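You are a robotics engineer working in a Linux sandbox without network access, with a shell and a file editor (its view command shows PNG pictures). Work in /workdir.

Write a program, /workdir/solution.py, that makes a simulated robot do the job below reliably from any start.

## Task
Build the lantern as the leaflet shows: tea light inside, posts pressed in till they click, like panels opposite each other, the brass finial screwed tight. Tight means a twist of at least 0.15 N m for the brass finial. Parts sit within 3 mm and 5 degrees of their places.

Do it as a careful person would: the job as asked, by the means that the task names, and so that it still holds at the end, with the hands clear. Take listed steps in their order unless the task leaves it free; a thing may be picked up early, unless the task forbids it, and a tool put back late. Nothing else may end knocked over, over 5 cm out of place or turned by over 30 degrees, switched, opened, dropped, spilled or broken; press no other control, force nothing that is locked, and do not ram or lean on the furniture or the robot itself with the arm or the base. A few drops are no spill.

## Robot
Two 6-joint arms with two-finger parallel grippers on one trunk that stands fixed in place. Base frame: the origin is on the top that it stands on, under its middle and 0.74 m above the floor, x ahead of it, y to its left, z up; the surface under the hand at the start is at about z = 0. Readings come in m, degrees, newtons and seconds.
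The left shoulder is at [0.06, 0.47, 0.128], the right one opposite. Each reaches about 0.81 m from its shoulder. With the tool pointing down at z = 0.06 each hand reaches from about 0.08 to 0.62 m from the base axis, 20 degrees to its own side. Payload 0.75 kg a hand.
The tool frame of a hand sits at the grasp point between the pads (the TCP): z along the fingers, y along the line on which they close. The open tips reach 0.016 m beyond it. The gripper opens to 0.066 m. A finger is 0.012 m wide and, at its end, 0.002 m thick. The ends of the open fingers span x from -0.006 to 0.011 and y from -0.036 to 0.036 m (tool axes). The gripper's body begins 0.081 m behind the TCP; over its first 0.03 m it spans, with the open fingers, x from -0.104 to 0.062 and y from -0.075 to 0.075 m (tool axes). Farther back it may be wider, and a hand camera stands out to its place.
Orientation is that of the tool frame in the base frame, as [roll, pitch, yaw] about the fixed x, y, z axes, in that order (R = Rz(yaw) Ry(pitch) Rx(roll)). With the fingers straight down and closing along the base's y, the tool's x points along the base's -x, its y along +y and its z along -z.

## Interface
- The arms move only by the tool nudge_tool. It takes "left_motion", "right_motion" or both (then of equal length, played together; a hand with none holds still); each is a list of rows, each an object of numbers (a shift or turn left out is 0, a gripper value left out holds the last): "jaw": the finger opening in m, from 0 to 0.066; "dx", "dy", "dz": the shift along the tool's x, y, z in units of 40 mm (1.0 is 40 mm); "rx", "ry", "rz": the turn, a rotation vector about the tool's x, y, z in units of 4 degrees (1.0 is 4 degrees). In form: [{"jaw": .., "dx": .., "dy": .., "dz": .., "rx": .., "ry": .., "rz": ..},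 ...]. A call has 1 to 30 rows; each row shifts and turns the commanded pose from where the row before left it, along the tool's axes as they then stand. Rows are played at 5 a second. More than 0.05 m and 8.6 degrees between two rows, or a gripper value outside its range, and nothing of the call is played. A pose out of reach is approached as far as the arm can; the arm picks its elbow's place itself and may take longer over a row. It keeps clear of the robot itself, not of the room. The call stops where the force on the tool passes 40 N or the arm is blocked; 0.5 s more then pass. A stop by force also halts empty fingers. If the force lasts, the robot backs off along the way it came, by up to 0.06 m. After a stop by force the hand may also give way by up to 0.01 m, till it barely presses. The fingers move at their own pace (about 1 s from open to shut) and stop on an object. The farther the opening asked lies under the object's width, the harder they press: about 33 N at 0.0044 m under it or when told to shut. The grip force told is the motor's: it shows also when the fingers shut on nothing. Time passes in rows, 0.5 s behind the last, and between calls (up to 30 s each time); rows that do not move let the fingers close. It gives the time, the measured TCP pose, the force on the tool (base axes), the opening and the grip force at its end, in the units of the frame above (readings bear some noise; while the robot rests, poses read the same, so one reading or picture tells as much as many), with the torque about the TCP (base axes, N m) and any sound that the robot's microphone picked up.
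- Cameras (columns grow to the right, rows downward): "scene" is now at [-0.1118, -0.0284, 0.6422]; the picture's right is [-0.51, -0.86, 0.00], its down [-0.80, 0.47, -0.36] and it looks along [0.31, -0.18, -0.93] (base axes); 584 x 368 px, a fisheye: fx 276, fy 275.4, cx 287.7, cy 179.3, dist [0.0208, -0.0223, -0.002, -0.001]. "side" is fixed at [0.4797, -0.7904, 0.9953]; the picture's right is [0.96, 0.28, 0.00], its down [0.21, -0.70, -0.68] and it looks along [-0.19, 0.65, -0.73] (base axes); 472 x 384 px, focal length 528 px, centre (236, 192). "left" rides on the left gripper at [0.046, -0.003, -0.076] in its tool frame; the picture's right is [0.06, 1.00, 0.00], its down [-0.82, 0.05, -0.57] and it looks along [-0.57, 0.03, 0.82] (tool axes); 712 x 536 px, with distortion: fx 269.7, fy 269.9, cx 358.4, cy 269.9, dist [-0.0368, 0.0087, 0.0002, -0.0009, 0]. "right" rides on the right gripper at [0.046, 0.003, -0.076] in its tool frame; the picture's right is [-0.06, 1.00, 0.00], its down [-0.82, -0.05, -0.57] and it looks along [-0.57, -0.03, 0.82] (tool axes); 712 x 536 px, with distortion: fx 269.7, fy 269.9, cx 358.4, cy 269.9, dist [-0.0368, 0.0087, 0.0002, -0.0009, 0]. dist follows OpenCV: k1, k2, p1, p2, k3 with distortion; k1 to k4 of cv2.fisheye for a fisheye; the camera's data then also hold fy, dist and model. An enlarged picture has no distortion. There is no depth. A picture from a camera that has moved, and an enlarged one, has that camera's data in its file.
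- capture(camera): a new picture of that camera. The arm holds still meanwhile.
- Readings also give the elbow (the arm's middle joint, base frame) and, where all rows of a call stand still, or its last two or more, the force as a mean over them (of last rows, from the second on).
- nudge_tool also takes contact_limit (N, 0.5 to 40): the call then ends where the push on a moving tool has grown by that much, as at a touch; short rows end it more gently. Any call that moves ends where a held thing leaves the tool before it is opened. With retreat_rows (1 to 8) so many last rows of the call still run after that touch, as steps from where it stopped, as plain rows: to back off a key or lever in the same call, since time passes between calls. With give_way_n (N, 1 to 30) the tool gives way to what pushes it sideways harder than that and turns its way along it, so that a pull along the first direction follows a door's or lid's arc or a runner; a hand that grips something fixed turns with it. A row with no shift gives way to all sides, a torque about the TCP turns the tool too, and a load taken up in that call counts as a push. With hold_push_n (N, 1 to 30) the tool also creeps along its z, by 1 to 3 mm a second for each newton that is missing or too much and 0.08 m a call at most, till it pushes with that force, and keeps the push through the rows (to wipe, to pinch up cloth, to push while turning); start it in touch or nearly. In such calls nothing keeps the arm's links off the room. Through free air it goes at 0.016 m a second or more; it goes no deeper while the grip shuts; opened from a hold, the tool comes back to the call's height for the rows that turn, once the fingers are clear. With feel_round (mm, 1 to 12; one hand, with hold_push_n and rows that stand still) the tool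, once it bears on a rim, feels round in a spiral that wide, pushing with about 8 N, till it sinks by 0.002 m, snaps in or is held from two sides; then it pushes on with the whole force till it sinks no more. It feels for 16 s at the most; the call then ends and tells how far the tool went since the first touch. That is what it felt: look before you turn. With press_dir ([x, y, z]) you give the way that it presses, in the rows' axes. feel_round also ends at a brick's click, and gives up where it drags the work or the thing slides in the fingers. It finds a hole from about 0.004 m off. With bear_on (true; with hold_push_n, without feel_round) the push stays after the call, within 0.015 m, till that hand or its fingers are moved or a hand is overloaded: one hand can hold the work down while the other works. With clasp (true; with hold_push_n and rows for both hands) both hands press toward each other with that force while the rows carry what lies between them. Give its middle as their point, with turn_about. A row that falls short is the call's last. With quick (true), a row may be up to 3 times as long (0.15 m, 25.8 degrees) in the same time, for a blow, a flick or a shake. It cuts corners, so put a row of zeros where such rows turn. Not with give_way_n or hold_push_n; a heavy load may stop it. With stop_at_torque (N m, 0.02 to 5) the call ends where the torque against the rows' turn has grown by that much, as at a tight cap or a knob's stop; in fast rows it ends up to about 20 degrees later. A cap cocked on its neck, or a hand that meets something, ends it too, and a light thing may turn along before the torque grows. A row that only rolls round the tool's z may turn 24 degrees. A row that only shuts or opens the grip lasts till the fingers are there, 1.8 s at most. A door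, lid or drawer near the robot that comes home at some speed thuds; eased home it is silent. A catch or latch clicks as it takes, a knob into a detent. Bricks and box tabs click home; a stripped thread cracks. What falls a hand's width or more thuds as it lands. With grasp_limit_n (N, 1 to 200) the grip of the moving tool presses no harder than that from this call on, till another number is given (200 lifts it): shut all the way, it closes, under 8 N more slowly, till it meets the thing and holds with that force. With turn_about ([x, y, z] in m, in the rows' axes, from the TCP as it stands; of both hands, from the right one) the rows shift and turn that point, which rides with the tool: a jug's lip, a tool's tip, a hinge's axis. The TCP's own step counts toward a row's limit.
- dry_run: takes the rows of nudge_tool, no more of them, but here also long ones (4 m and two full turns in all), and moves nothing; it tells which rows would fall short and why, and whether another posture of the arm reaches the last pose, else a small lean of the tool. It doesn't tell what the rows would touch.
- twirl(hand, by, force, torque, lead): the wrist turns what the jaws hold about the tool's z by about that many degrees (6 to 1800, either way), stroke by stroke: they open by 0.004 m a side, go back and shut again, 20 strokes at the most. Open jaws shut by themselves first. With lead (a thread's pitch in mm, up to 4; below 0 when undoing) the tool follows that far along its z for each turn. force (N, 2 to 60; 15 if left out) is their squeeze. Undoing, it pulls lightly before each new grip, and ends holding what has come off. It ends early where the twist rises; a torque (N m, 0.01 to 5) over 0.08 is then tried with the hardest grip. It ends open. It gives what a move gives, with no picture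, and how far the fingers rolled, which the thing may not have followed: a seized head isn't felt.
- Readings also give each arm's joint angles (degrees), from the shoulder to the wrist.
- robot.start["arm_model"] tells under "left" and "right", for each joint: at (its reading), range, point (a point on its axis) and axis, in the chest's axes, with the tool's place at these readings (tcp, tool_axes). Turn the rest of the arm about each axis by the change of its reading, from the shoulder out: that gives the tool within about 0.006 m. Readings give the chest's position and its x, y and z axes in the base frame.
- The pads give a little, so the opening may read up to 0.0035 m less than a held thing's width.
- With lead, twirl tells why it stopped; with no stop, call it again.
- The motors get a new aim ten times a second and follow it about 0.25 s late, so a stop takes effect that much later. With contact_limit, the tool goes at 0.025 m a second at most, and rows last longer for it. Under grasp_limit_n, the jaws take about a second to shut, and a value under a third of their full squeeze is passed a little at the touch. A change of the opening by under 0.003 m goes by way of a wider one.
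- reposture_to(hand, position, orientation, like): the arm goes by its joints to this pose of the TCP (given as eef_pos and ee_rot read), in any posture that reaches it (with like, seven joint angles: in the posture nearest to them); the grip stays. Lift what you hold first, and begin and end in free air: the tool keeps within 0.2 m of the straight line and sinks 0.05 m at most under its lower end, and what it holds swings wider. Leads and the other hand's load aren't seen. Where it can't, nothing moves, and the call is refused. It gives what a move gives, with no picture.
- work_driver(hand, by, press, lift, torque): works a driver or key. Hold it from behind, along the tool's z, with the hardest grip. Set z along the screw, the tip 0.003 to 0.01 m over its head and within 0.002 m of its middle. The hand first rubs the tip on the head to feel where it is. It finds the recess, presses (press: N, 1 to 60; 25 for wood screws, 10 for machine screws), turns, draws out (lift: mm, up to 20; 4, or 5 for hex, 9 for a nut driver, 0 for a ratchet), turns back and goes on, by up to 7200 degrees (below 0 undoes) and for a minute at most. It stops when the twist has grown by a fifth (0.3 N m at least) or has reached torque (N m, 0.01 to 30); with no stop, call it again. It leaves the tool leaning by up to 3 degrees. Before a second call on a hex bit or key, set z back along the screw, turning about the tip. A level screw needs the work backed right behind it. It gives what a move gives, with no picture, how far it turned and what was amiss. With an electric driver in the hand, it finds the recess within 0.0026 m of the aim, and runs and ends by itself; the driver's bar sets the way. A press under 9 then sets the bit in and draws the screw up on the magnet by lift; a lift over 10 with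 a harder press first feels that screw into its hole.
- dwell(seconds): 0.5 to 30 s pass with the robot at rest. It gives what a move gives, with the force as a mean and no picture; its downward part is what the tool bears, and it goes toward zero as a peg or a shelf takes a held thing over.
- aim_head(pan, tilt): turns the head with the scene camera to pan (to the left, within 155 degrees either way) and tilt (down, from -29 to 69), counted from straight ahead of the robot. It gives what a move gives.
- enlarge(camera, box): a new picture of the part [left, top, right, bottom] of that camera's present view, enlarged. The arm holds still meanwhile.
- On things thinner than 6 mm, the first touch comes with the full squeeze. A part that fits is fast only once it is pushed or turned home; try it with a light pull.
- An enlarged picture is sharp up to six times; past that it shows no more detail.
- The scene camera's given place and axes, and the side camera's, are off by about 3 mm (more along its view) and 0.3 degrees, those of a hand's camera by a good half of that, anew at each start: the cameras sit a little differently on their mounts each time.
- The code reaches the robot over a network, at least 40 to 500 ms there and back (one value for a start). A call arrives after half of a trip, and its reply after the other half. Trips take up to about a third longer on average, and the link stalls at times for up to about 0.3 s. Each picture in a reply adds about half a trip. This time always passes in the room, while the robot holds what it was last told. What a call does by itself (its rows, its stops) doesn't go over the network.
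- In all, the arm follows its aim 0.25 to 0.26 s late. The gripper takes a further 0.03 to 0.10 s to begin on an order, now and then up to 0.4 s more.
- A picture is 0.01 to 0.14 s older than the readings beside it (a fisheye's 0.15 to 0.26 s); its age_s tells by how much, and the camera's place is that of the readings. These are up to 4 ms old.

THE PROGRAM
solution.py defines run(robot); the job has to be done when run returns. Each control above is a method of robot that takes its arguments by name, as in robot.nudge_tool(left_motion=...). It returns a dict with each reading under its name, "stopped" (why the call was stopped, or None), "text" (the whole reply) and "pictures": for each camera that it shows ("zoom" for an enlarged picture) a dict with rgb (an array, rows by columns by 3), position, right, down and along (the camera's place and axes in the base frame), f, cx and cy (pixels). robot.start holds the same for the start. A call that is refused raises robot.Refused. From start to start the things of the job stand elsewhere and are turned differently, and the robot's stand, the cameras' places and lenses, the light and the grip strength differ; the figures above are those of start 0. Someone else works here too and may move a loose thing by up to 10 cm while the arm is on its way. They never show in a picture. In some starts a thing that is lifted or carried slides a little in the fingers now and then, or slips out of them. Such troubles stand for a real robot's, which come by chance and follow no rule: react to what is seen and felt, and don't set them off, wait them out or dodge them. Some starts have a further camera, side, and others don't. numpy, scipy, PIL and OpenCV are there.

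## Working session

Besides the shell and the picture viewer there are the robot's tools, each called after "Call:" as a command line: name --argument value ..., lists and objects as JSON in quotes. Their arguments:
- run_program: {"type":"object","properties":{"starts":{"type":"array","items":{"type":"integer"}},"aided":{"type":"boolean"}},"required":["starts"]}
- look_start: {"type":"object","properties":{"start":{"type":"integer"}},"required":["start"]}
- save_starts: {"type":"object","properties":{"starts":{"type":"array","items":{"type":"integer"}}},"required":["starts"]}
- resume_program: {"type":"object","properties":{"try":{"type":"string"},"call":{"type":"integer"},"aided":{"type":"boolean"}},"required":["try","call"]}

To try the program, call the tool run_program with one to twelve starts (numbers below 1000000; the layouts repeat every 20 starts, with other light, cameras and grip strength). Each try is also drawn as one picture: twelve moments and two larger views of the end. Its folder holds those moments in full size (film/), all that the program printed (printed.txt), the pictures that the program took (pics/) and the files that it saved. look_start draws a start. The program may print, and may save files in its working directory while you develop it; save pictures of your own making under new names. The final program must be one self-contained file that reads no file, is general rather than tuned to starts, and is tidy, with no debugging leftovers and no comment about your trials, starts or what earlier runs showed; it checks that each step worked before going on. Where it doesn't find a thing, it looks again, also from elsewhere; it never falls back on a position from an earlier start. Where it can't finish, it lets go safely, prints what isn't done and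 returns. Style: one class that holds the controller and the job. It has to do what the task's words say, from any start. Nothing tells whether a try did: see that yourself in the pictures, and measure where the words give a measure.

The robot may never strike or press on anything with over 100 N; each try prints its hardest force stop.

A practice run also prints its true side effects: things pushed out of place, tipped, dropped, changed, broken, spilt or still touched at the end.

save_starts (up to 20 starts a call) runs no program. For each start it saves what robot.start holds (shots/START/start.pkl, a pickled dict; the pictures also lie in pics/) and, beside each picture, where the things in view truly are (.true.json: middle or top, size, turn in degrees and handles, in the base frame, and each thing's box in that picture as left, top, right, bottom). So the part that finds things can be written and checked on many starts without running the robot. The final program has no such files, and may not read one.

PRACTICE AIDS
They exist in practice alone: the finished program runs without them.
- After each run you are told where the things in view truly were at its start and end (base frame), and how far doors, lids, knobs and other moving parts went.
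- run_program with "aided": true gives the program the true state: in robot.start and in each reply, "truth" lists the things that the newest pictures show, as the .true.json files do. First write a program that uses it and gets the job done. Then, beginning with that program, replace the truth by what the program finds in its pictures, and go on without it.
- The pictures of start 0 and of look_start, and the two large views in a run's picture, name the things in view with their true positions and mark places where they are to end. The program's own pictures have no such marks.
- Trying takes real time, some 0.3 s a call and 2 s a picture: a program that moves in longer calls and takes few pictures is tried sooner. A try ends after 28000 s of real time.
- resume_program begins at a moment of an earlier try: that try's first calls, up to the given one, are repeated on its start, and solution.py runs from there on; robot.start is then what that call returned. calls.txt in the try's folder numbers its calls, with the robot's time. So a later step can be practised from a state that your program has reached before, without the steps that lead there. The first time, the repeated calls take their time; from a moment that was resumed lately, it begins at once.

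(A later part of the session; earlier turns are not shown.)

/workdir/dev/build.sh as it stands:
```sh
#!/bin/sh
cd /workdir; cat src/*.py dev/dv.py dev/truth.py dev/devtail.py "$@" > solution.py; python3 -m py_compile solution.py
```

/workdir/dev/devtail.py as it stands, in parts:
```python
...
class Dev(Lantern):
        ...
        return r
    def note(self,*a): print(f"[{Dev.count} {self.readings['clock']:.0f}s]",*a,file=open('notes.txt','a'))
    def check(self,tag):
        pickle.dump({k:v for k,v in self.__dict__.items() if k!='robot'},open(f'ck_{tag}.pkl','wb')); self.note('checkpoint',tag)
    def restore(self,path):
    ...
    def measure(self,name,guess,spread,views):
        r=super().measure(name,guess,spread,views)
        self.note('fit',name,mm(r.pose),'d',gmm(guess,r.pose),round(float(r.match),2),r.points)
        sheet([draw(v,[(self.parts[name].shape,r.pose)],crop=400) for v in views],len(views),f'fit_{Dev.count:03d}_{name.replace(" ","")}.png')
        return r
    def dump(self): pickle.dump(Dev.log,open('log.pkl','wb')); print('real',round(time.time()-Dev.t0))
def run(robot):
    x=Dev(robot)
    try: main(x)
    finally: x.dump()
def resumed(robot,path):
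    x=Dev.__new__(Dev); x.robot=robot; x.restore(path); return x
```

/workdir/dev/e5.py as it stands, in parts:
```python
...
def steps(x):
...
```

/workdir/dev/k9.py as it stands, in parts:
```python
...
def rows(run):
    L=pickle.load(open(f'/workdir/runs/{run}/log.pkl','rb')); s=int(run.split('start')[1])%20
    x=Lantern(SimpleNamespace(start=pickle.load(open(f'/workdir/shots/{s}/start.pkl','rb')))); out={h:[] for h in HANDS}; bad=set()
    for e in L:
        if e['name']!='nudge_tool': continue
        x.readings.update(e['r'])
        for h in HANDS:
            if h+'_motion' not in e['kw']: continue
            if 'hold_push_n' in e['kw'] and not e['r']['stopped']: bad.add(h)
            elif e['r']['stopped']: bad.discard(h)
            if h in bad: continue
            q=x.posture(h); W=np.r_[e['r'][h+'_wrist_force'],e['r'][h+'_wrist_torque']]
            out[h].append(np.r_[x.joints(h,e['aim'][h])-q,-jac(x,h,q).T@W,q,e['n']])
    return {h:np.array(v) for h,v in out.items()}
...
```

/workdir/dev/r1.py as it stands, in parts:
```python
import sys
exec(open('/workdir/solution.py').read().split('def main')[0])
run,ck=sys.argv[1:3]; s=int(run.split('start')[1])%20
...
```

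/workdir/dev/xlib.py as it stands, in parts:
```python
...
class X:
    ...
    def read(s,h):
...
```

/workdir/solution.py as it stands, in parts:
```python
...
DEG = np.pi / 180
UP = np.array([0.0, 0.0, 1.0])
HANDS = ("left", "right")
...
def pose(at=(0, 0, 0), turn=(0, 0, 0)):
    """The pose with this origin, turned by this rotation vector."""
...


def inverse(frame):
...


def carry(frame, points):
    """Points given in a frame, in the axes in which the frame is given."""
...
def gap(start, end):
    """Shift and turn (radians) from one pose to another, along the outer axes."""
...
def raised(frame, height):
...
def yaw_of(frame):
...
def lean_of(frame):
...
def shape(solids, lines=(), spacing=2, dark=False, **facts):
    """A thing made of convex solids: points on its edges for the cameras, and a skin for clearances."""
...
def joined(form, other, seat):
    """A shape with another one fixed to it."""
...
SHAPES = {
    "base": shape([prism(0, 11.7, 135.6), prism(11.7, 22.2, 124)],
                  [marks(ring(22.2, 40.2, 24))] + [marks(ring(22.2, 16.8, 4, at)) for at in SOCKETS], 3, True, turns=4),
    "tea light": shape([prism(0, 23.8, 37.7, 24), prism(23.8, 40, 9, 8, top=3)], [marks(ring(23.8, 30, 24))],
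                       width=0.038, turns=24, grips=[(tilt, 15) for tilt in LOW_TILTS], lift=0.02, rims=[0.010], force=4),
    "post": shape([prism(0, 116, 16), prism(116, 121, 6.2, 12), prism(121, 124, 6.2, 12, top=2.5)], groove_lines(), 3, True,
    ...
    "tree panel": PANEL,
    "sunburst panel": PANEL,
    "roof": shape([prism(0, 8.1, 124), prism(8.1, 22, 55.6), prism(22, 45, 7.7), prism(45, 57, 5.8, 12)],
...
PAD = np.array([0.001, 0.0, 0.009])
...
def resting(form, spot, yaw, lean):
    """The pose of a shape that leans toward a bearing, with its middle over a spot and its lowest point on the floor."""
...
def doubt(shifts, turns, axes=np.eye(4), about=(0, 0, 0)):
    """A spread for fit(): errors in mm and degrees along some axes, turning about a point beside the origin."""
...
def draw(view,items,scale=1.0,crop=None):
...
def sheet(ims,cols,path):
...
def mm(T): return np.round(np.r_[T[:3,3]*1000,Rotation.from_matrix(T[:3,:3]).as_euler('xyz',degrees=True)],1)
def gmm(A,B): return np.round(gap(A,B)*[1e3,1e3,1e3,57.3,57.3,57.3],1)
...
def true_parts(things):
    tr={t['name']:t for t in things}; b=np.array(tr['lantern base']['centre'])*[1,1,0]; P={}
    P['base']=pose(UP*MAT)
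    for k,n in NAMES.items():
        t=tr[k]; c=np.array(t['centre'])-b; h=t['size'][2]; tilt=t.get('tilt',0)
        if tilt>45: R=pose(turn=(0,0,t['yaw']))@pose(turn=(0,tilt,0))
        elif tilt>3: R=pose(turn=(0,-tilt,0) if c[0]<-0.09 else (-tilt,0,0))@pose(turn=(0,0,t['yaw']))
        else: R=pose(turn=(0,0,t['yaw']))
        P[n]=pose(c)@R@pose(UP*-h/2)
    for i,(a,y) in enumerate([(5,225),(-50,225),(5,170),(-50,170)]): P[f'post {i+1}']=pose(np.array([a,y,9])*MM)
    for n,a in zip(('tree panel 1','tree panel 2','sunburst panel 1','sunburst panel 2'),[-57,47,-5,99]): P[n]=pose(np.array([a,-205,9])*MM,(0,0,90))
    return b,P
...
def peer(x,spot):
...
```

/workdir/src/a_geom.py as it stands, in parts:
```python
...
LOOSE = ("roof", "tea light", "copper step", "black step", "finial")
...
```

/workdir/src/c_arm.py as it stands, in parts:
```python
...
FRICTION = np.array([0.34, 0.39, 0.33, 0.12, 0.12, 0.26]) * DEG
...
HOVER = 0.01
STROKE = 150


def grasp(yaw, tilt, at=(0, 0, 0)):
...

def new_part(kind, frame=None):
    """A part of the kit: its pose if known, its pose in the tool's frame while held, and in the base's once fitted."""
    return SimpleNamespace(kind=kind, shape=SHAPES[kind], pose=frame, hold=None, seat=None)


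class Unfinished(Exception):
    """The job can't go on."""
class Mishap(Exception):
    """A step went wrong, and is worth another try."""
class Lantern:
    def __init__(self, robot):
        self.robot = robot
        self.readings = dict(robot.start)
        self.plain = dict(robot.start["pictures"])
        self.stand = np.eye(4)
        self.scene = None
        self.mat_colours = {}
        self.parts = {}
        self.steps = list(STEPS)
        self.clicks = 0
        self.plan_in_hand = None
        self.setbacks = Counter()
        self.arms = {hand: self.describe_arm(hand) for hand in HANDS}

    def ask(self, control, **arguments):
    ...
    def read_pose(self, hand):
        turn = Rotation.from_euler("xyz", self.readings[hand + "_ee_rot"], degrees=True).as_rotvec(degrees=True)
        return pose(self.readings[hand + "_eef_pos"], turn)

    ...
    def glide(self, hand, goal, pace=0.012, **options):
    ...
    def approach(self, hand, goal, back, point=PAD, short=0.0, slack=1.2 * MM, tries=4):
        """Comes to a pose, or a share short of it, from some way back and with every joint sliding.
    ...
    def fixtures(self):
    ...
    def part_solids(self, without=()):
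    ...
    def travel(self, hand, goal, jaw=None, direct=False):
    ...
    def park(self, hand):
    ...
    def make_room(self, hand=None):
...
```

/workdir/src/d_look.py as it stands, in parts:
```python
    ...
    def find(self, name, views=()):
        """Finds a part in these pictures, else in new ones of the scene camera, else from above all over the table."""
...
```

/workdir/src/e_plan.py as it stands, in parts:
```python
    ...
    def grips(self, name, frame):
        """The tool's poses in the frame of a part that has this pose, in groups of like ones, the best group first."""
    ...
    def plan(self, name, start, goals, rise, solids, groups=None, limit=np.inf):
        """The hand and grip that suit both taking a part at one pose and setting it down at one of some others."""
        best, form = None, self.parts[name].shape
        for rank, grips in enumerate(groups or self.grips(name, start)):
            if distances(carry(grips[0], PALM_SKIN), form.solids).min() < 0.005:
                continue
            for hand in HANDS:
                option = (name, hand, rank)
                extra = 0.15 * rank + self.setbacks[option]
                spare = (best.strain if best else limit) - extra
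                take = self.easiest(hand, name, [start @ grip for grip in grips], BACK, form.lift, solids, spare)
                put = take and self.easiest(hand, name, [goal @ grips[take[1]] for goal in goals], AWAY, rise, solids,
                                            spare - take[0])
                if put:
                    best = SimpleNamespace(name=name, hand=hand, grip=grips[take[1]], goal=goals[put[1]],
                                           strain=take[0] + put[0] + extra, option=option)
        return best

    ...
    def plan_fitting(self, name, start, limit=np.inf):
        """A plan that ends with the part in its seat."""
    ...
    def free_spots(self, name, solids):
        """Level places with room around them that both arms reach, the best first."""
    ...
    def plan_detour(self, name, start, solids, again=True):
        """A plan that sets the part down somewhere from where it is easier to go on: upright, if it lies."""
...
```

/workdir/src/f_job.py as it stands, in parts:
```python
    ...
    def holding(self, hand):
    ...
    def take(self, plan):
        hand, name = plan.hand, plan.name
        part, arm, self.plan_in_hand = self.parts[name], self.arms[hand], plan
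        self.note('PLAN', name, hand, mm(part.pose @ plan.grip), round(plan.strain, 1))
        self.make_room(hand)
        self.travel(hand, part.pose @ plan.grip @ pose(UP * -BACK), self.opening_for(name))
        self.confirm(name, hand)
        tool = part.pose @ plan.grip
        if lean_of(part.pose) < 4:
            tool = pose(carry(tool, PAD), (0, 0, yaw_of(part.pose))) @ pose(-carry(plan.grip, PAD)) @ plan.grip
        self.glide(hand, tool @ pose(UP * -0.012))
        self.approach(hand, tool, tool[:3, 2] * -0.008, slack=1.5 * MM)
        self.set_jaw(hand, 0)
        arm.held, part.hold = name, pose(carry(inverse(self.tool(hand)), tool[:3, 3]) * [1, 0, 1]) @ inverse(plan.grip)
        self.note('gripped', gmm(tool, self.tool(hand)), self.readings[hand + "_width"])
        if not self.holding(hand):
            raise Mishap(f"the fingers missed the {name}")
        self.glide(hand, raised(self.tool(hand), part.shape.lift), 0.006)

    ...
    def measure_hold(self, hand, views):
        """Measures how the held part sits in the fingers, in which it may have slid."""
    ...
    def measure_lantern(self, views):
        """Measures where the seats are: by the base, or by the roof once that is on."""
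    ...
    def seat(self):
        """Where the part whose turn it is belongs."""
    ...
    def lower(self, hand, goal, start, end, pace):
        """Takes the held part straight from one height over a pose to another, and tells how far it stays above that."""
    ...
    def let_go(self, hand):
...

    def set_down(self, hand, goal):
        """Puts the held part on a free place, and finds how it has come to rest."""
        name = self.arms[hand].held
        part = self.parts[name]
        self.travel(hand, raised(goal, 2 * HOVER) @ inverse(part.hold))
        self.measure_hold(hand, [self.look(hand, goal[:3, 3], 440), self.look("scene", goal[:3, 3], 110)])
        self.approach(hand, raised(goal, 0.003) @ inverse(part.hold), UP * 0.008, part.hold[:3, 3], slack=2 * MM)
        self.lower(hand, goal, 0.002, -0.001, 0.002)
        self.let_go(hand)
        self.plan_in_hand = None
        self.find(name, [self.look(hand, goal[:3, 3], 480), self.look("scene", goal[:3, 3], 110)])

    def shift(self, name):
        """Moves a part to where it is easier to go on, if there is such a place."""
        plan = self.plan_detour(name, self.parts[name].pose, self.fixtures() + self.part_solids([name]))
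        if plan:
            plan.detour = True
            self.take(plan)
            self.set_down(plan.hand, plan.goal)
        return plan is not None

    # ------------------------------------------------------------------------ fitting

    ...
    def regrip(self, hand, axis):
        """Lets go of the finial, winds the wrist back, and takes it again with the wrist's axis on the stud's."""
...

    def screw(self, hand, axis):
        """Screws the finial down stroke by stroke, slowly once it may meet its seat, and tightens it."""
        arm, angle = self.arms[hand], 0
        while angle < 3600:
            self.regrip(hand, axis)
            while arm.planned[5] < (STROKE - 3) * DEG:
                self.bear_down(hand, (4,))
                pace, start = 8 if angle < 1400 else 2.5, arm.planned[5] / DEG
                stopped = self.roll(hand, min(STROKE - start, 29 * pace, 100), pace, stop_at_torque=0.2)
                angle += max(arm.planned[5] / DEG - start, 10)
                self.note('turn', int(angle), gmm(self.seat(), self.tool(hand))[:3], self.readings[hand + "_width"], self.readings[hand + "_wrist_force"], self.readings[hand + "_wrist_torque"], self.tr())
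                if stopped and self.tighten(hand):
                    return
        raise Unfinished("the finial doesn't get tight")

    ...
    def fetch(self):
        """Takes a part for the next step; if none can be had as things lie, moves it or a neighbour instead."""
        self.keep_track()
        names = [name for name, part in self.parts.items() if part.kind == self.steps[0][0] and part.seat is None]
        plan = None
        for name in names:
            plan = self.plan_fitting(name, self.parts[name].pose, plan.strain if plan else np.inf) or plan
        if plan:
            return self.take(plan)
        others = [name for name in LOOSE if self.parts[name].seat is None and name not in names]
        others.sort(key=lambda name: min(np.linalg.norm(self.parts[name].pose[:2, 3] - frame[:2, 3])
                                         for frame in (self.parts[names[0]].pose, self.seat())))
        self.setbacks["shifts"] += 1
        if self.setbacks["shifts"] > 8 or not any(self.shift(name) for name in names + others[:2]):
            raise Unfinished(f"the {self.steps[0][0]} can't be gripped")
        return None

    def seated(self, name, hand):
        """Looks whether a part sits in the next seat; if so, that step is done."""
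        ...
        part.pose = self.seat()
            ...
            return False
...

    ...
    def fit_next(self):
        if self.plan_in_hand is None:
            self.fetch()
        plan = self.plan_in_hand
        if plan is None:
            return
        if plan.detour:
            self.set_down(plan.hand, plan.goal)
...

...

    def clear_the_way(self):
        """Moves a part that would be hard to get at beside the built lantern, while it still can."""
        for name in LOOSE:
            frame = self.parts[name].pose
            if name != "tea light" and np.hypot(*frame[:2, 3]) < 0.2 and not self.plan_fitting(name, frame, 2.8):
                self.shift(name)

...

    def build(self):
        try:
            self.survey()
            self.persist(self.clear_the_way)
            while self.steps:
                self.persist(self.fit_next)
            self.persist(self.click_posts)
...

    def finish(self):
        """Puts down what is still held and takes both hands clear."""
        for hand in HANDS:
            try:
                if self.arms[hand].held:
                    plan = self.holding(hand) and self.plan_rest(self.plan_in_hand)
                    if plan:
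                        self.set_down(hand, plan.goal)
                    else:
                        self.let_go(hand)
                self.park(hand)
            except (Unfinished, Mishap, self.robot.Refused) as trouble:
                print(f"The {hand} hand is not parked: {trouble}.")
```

```bash
cd /workdir; python3 - <<'E'
s=open('src/f_job.py').read()
a=s.index('    def seated('); b=s.index('    def clear_the_way(')
s=s[:a]+'''    def spot_over_seat(self, name, hand):
        """Looks for a part in the next seat or caught above it, if need be from elsewhere too; None if it isn't there."""
        part = self.parts[name]
        part.pose, middle = self.seat(), carry(self.seat(), part.shape.corners.mean(0))
        views = [self.look(hand, middle, 520), self.look("scene", middle, 110)]
        for again in (False, True):
            views += self.peer(middle) if again else []
            self.measure_lantern(views)
            seen = max([self.measure(name, raised(self.seat(), height), doubt((1.5, 1.5, 2), (1.5, 1.5, 3)), views)
                        for height in (0, 0.005, part.shape.rims[-1])], key=lambda each: each.there + each.match)
            self.note('SEATED', name, gmm(self.seat(), seen.pose), seen.there)
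            if seen.there and (again or in_place(seen.pose, self.seat())):
                return seen.pose
        return None

    def settle(self, plan):
        """Looks what became of a part that has left the fingers; if it sits in its seat, that step is done."""
        name, (kind, seat) = plan.name, self.steps[0]
        part, base = self.parts[name], self.parts["base"]
        last, frame = part.pose, None if plan.detour else self.spot_over_seat(name, plan.hand)
        part.pose = last if frame is None else frame
        done = frame is not None and in_place(frame, self.seat()) and (kind != "finial" or plan.tight)
        if done or frame is None or plan.turned is None:
            self.plan_in_hand = None
        if frame is None:
            self.find(name)
        elif done:
            self.steps.pop(0)
            part.seat, part.pose = seat, base.pose @ seat
            if kind == "post":
                base.shape = joined(base.shape, self.parts.pop(name).shape, seat)
            self.check(str(len(self.steps)))
        return done

    def fit_next(self):
        if self.plan_in_hand is None:
            self.fetch()
        plan, kind = self.plan_in_hand, self.steps[0][0]
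        if plan is None:
            return
        if plan.detour:
            self.set_down(plan)
            return
        if plan.turned is None:
            way = {"post": self.slip_in, "copper step": self.tip_on, "black step": self.tip_on}.get(kind, self.tap_in)
            way(plan.hand, plan.turn)
        if kind == "finial":
            self.screw(plan)
        self.let_go(plan.hand)
        if not self.settle(plan):
            raise Mishap(f"the {kind} doesn't sit in its place")

    def recover(self):
        """After a mishap: lifts the part that is still held, or looks for the one that has left the fingers."""
        plan = self.plan_in_hand
        if plan is None:
            return
        hand, part = plan.hand, self.parts[plan.name]
        self.setbacks[plan.option] += 1
        if self.arms[hand].held is None and plan.turned is None:
            self.plan_in_hand = None
        elif self.arms[hand].held and self.holding(hand) and plan.turned is None:
            over = np.linalg.norm((self.tool(hand) @ part.hold - self.seat())[:2, 3]) < 0.02
            self.glide(hand, raised(self.tool(hand), max(0.005, over * (part.shape.rims[0] + HOVER - self.height(hand, self.seat())))), 0.005)
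            if self.setbacks[plan.option] >= 2:
                plan.goal, plan.detour = plan.start, True
        else:
            if self.arms[hand].held:
                self.let_go(hand)
            self.settle(plan)

'''+s[b:]
a=s.index('    def set_down('); b=s.index('    # ------------------------------------------------------------------------ fitting')
s=s[:a]+'''    def set_down(self, plan):
        """Puts the held part on a free place, and finds how it has come to rest."""
        hand, goal, part = plan.hand, plan.goal, self.parts[plan.name]
        self.travel(hand, raised(goal, part.shape.lift) @ inverse(part.hold))
        self.measure_hold(hand, [self.look(hand, goal[:3, 3], 440), self.look("scene", goal[:3, 3], 110)])
        self.approach(hand, raised(goal, part.shape.lift - 0.01) @ inverse(part.hold), UP * 0.006, part.hold[:3, 3])
        self.lower(hand, goal, part.shape.lift - 0.012, -0.001, 0.003)
        self.let_go(hand)
        self.plan_in_hand = None
        views = [self.look(hand, goal[:3, 3], 480), self.look("scene", goal[:3, 3], 110)]
        seen = self.measure(plan.name, goal, doubt((2, 2, 1), (1, 1, 3)), views)
        if seen.there and lean_of(goal) < 4:
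            part.pose = seen.pose
        else:
            self.find(plan.name, views)

    def shift(self, name):
        """Sets out to move a part to where it is easier to go on, if there is such a place."""
        plan = self.plan_detour(name, self.parts[name].pose, self.fixtures() + self.part_solids([name]))
        if plan:
            plan.detour = True
            self.take(plan)
        return plan is not None

'''+s[b:]
s=s.replace('''    def screw(self, hand, axis):
        """Screws the finial down stroke by stroke, slowly once it may meet its seat, and tightens it."""
        arm, angle = self.arms[hand], 0
        while angle < 3600:
            self.regrip(hand, axis)
''','''    def screw(self, plan):
        """Screws the finial down stroke by stroke, slowly once it may meet its seat, and tightens it."""
        hand, arm, tool = plan.hand, self.arms[plan.hand], plan.goal @ plan.grip
        if plan.turned is not None:
            self.make_room(hand)
            self.travel(hand, raised(tool, 0.015), 0.05)
        plan.turned = plan.turned or 0
        while plan.turned < 3600:
            self.regrip(hand, tool[:3, 2])
''')
s=s.replace("8 if angle < 1400","8 if plan.turned < 1400").replace("                angle += max(","                plan.turned += max(").replace("'turn', int(angle)","'turn', int(plan.turned)")
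s=s.replace('''                if stopped and self.tighten(hand):
                    return
''','''                plan.tight = stopped and self.tighten(hand)
                if plan.tight:
                    return
''')
s=s.replace('''            self.persist(self.clear_the_way)
            while self.steps:
''','''            for name in LOOSE:
                self.persist(self.clear_the_way, name)
            while self.steps:
''')
a=s.index('    def clear_the_way('); b=s.index('    def build(')
s=s[:a]+'''    def clear_the_way(self, name):
        """Moves a part that would be hard to get at beside the built lantern, while that is still easy."""
        frame = self.parts[name].pose
        if self.plan_in_hand is None and np.hypot(*frame[:2, 3]) < 0.2 and name != self.steps[0][0]:
            if not self.plan_fitting(name, frame, 2.8):
                self.shift(name)
        if self.plan_in_hand:
            self.set_down(self.plan_in_hand)

    def persist(self, action, *arguments):
        """Does something, and again after each mishap."""
        troubled = False
        while True:
            try:
                if troubled:
                    self.recover()
                return action(*arguments)
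            except Mishap as mishap:
                self.note('MISHAP', mishap)
                troubled = True
                self.setbacks["mishaps"] += 1
                if self.setbacks["mishaps"] > 16:
                    raise Unfinished(str(mishap)) from mishap

'''+s[b:]
s=s.replace('''        if self.plan_in_hand is None:
            self.fetch()
        plan, kind = self.plan_in_hand, self.steps[0][0]
        if plan is None:
            return
''','''        if not self.steps:
            return
        if self.plan_in_hand is None:
            self.fetch()
        plan, kind = self.plan_in_hand, self.steps[0][0]
''')
s=s.replace('''        if plan:
            return self.take(plan)
        others =''','''        if plan:
            plan.turn = inverse(self.seat()) @ plan.goal
            self.take(plan)
            return
        others =''').replace('''can't be gripped")
        return None
''','''can't be gripped")
''')
a=s.index('    def finish(')
s=s[:a]+'''    def finish(self):
        """Puts back what is still held and takes both hands clear."""
        plan = self.plan_in_hand
        for hand in HANDS:
            try:
                if self.arms[hand].held and self.holding(hand) and plan.turned is None:
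                    plan.goal = plan.start
                    self.set_down(plan)
                elif self.arms[hand].held:
                    self.let_go(hand)
                self.park(hand)
            except (Unfinished, Mishap, self.robot.Refused) as trouble:
                print(f"The {hand} hand is not parked: {trouble}.")
'''
s=s.replace("part, arm, self.plan_in_hand = self.parts[name], self.arms[hand], plan\n","part, arm, self.plan_in_hand = self.parts[name], self.arms[hand], plan\n")
s=s.replace("        tool = part.pose @ plan.grip\n        if lean_of(part.pose) < 4:","        plan.start, tool = part.pose, part.pose @ plan.grip\n        if lean_of(part.pose) < 4:")
open('src/f_job.py','w').write(s)

s=open('src/e_plan.py').read()
s=s.replace('''                    best = SimpleNamespace(name=name, hand=hand, grip=grips[take[1]], goal=goals[put[1]],
                                           strain=take[0] + put[0] + extra, option=option)''','''                    best = SimpleNamespace(name=name, hand=hand, grip=grips[take[1]], start=start, goal=goals[put[1]],
                                           strain=take[0] + put[0] + extra, option=option, detour=False, turned=None, tight=False)''')
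open('src/e_plan.py','w').write(s)
s=open('src/c_arm.py').read()
s=s.replace("STROKE = 150\n","STROKE = 150\nTWIST = 0.38\n")
s=s.replace('''def new_part(''','''def in_place(frame, seat):
    miss = gap(seat, frame)
    return np.linalg.norm(miss[:3]) < 0.004 and np.linalg.norm(miss[3:5]) < 5 * DEG


def new_part(''')
open('src/c_arm.py','w').write(s)

s=open('dev/devtail.py').read()
s=s.replace("""round(float(r.match),2),r.points)
        sheet(""","""round(float(r.match),2),round(float(r.share),2),r.points,'' if r.there else '**')
        if not self.quiet: sheet(""")
s=s.replace("    def dump(self)","""    quiet=False
    def search(self,name,views):
        self.quiet=True; note=self.note; self.note=lambda *a: None
        try: r=super().search(name,views)
        finally: self.quiet=False; del self.note
        self.note('SEARCH',name,len(views),*((mm(r.pose),round(float(r.match),2),round(float(r.share),2),r.points,r.there) if r else ()))
        if r: sheet([draw(v,[(self.parts[name].shape,r.pose)],crop=300) for v in views[-4:]],4,f'search_{Dev.count:03d}_{name.replace(" ","")}.png')
        return r
    def keep_track(self):
        self.quiet=True
        try: super().keep_track()
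        finally: self.quiet=False
    def tr(self,names=('brass finial','lantern roof','lantern base')):
        if 'truth' not in self.readings: return ''
        r=self.ask('capture',camera='scene'); T={t['name']:t for t in r['truth']}
        return [(np.round(np.array(T[n]['centre'])*1000).astype(int).tolist(),int(T[n].get('yaw'))) for n in names if n in T]
    def dump(self)""")
s=s.replace("    try: main(x)\n","    try: main(x)\n    except Exception:\n        import traceback; x.note('CRASH',traceback.format_exc()); print('CRASH')\n")
s=s.replace("if k!='robot'}","if k not in('robot','note')}")
open('dev/devtail.py','w').write(s)
E
cat > dev/main.py <<'E'
def main(x):
    x.build(); x.note('END',x.clicks,len(x.steps),dict(x.setbacks),x.tr())
E
cat > dev/mock.py <<'E'
"""Kinematic smoke test: python3 dev/mock.py START [fault] (uses solution.py with perfect senses)"""
import sys,os,pickle,json,glob
exec(open('/workdir/solution.py').read())
s=int(sys.argv[1]); FAULT=float(sys.argv[2]) if len(sys.argv)>2 else 0; d=pickle.load(open(f'/workdir/shots/{s}/start.pkl','rb'))
TH=[t for f in glob.glob(f'/workdir/shots/{s}/pics/*.true.json') for t in json.load(open(f))['things']]
B,TRUE=true_parts(TH)
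if lean_of(TRUE['finial'])>45: TRUE['finial']=resting(SHAPES['finial'],carry(TRUE['finial'],UP*0.018)+[0.0099,0,0],{7:184,16:171}[s],116)
for i,n in enumerate(('tree panel 1','sunburst panel 1','tree panel 2','sunburst panel 2')): TRUE[f'panel {i+1}']=TRUE.pop(n)
os.makedirs(f'/tmp/mock/{s}',exist_ok=True); os.chdir(f'/tmp/mock/{s}'); open('notes.txt','w')
FRICTION*=0; rng=np.random.default_rng(int(sys.argv[3]) if len(sys.argv)>3 else 0)
class Rob:
    start=d
    class Refused(Exception): pass
    def __init__(s): s.r={k:v for k,v in d.items() if k!='pictures'}; s.T={}; s.held={}; s.spin=0
    def reply(s,stopped=None,**k): s.r['clock']+=1; return dict(s.r,stopped=stopped,text='',pictures={},**k)
    def nudge_tool(s,**kw):
        stopped=None; heard=''
        for h in HANDS:
            T=s.T.get(h,X.read_pose(h)); rows=kw.get(h+'_motion',[]); assert len(rows)<=30
            for row in rows:
                v=np.array([row.get(k,0) for k in('dx','dy','dz','rx','ry','rz')]); assert np.linalg.norm(v[:3])*0.04<0.05 and (np.linalg.norm(v[3:])*4<8.6 or (abs(v[5])*4<24 and not v[:5].any()))
                T=T@pose(v[:3]*0.04,v[3:]*4)
                if 'jaw' in row:
                    assert 0<=row['jaw']<=0.066; s.r[h+'_width']=row['jaw']
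                    if h in s.held and row['jaw']>0:
                        n,_=s.held.pop(h); p=TRUE[n]
                        if n=='finial' and s.spin: TRUE[n]=X.seat()
                        elif 5<lean_of(p)<45: TRUE[n]=resting(SHAPES[n],p[:3,3],yaw_of(p),0)
                    if row['jaw']==0 and len(rows)==1:
                        n=min([n for n in TRUE if n in X.parts and X.parts[n].seat is None] or [None],key=lambda n:n and np.linalg.norm((TRUE[n]-X.stand@T)[:2,3]))
                        if n: s.r[h+'_width']=X.parts[n].shape.width; s.held[h]=(n,inverse(X.stand@T)@TRUE[n])
                if h in s.held:
                    n,H=s.held[h]; TRUE[n]=X.stand@T@H
                if 'stop_at_torque' in kw:
                    s.spin+=v[5]*4
                    if s.spin>2100: stopped='torque'; break
            if h in s.held and len(rows)>8 and 'stop_at_torque' not in kw and rng.random()<FAULT and 'panel' not in s.held[h][0]:
                n,_=s.held.pop(h); s.r[h+'_width']=0; stopped='slipped'; f=X.parts[n].shape
                TRUE[n]=resting(f,X.free_spots(n,X.fixtures()+X.part_solids([n]))[rng.integers(3)],rng.random()*360,f.lies[0] if f.lies else 0)
            s.T[h]=T; s.r[h+'_eef_pos']=T[:3,3].tolist(); s.r[h+'_ee_rot']=Rotation.from_matrix(T[:3,:3]).as_euler('xyz',degrees=True).tolist()
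        return s.reply(stopped)
    def capture(s,**kw): return s.reply()
class M(Dev):
    def find_board(x): x.stand=pose(-B)
    def look(x,camera,target,span):
        if camera!='scene': x.arms[camera].sightings.append(0)
        return SimpleNamespace(camera=camera,located=True)
    def measure(x,name,guess,spread,views):
        c=x.parts[name].shape.middle; ok=np.linalg.norm(carry(guess,c)-carry(TRUE[name],c))<0.012
        g=guess.copy()
        if ok and name!='base': g[:3,3]=TRUE[name][:3,3]
        return SimpleNamespace(pose=g,match=0.4*ok,points=300,share=0.9*ok,there=ok)
    def search(x,name,views): return SimpleNamespace(pose=TRUE[name].copy(),match=0.4,points=300,share=0.9,there=True)
    def sort_panels(x,views): x.parts['panel 2'].kind=x.parts['panel 4'].kind='sunburst panel'
    def check(x,tag): pass
    def tighten(x,h): Dev.tighten(x,h); return True
    def press_roof(x,*a): Dev.press_roof(x,*a); x.clicks+=1
    def bear_down(x,h,forces=(0,),drive=0,point=PAD): Dev.bear_down(x,h,[0]*len(forces),drive,point)
X=M(Rob()); main(X); print(s,'calls',Dev.count,'left',len(X.steps),'real',round(time.time()-Dev.t0),dict(X.setbacks))
E
sh dev/build.sh dev/main.py; export OMP_NUM_THREADS=1; python3 dev/mock.py 1 & python3 dev/mock.py 7; wait; grep -h "PLAN\|MISHAP\|PRESS" /tmp/mock/7/notes.txt
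```

```text
1 calls 468 left 0 real 47 {}
The left hand is not parked: the left arm finds no clear way.
7 calls 511 left 0 real 57 {'shifts': 1, 'mishaps': 1}
[11 11s] PLAN tea light right [  19.8  107.6   41.9  180.    30.  -109. ] 0.2
[23 23s] PLAN post 2 left [-50.  228.6  92.9 180.   30.   90. ] 1.4
[46 46s] PLAN post 1 left [  5.  227.1  74.8 180.   20.   90. ] 0.3
[67 67s] PLAN post 4 left [-52.1 170.   74.8 180.   20.  180. ] 0.4
[88 88s] PLAN post 3 left [  5.  172.1  74.8 180.   20.   90. ] 0.3
[109 109s] PLAN panel 1 left [ -57.  -200.   110.4  180.    40.    90. ] 3.4
[123 123s] PLAN panel 3 right [  47.  -205.6   84.1 -180.    10.   -90. ] 0.4
[138 138s] PLAN panel 2 right [  -5.  -207.1   96.8 -180.    20.   -90. ] 1.3
[152 152s] PLAN panel 4 right [  99.  -205.6   84.1 -180.    10.   -90. ] 0.4
[166 166s] PLAN roof left [ 120.6  221.9   38.   180.    15.  -177. ] 0.1
[180 180s] PLAN copper step right [-119.5 -102.5   25.9 -174.6   27.  -156. ] 0.7
[197 197s] PLAN black step left [ -81.5  103.9   29.8 -180.    22.   128. ] 1.7
[213 213s] PLAN finial right [-137.3 -162.6   18.8 -180.    52.  -176. ] 1.6
[227 227s] PLAN finial left [-180.5  -98.2   19.   180.     0.    60. ] 2.3
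[375 375s] PRESS (0, 0) left [  1.   -0.  163.1 180.    0.  180. ] 1.7 0
[409 409s] PRESS (0, 0) left [  1.   -0.  163.1 180.    0.  180. ] 1.7 1
[443 443s] PRESS (46, -46) right [  46.   -45.   163.1 -180.     0.   -90. ] 1.2 2
[443 443s] MISHAP the left arm finds no clear way
[443 443s] PRESS (0, 0) left [  1.   -0.  163.1 180.    0.  180. ] 1.7 2
[477 477s] PRESS (0, 0) left [  1.   -0.  163.1 180.    0.  180. ] 1.7 3
```

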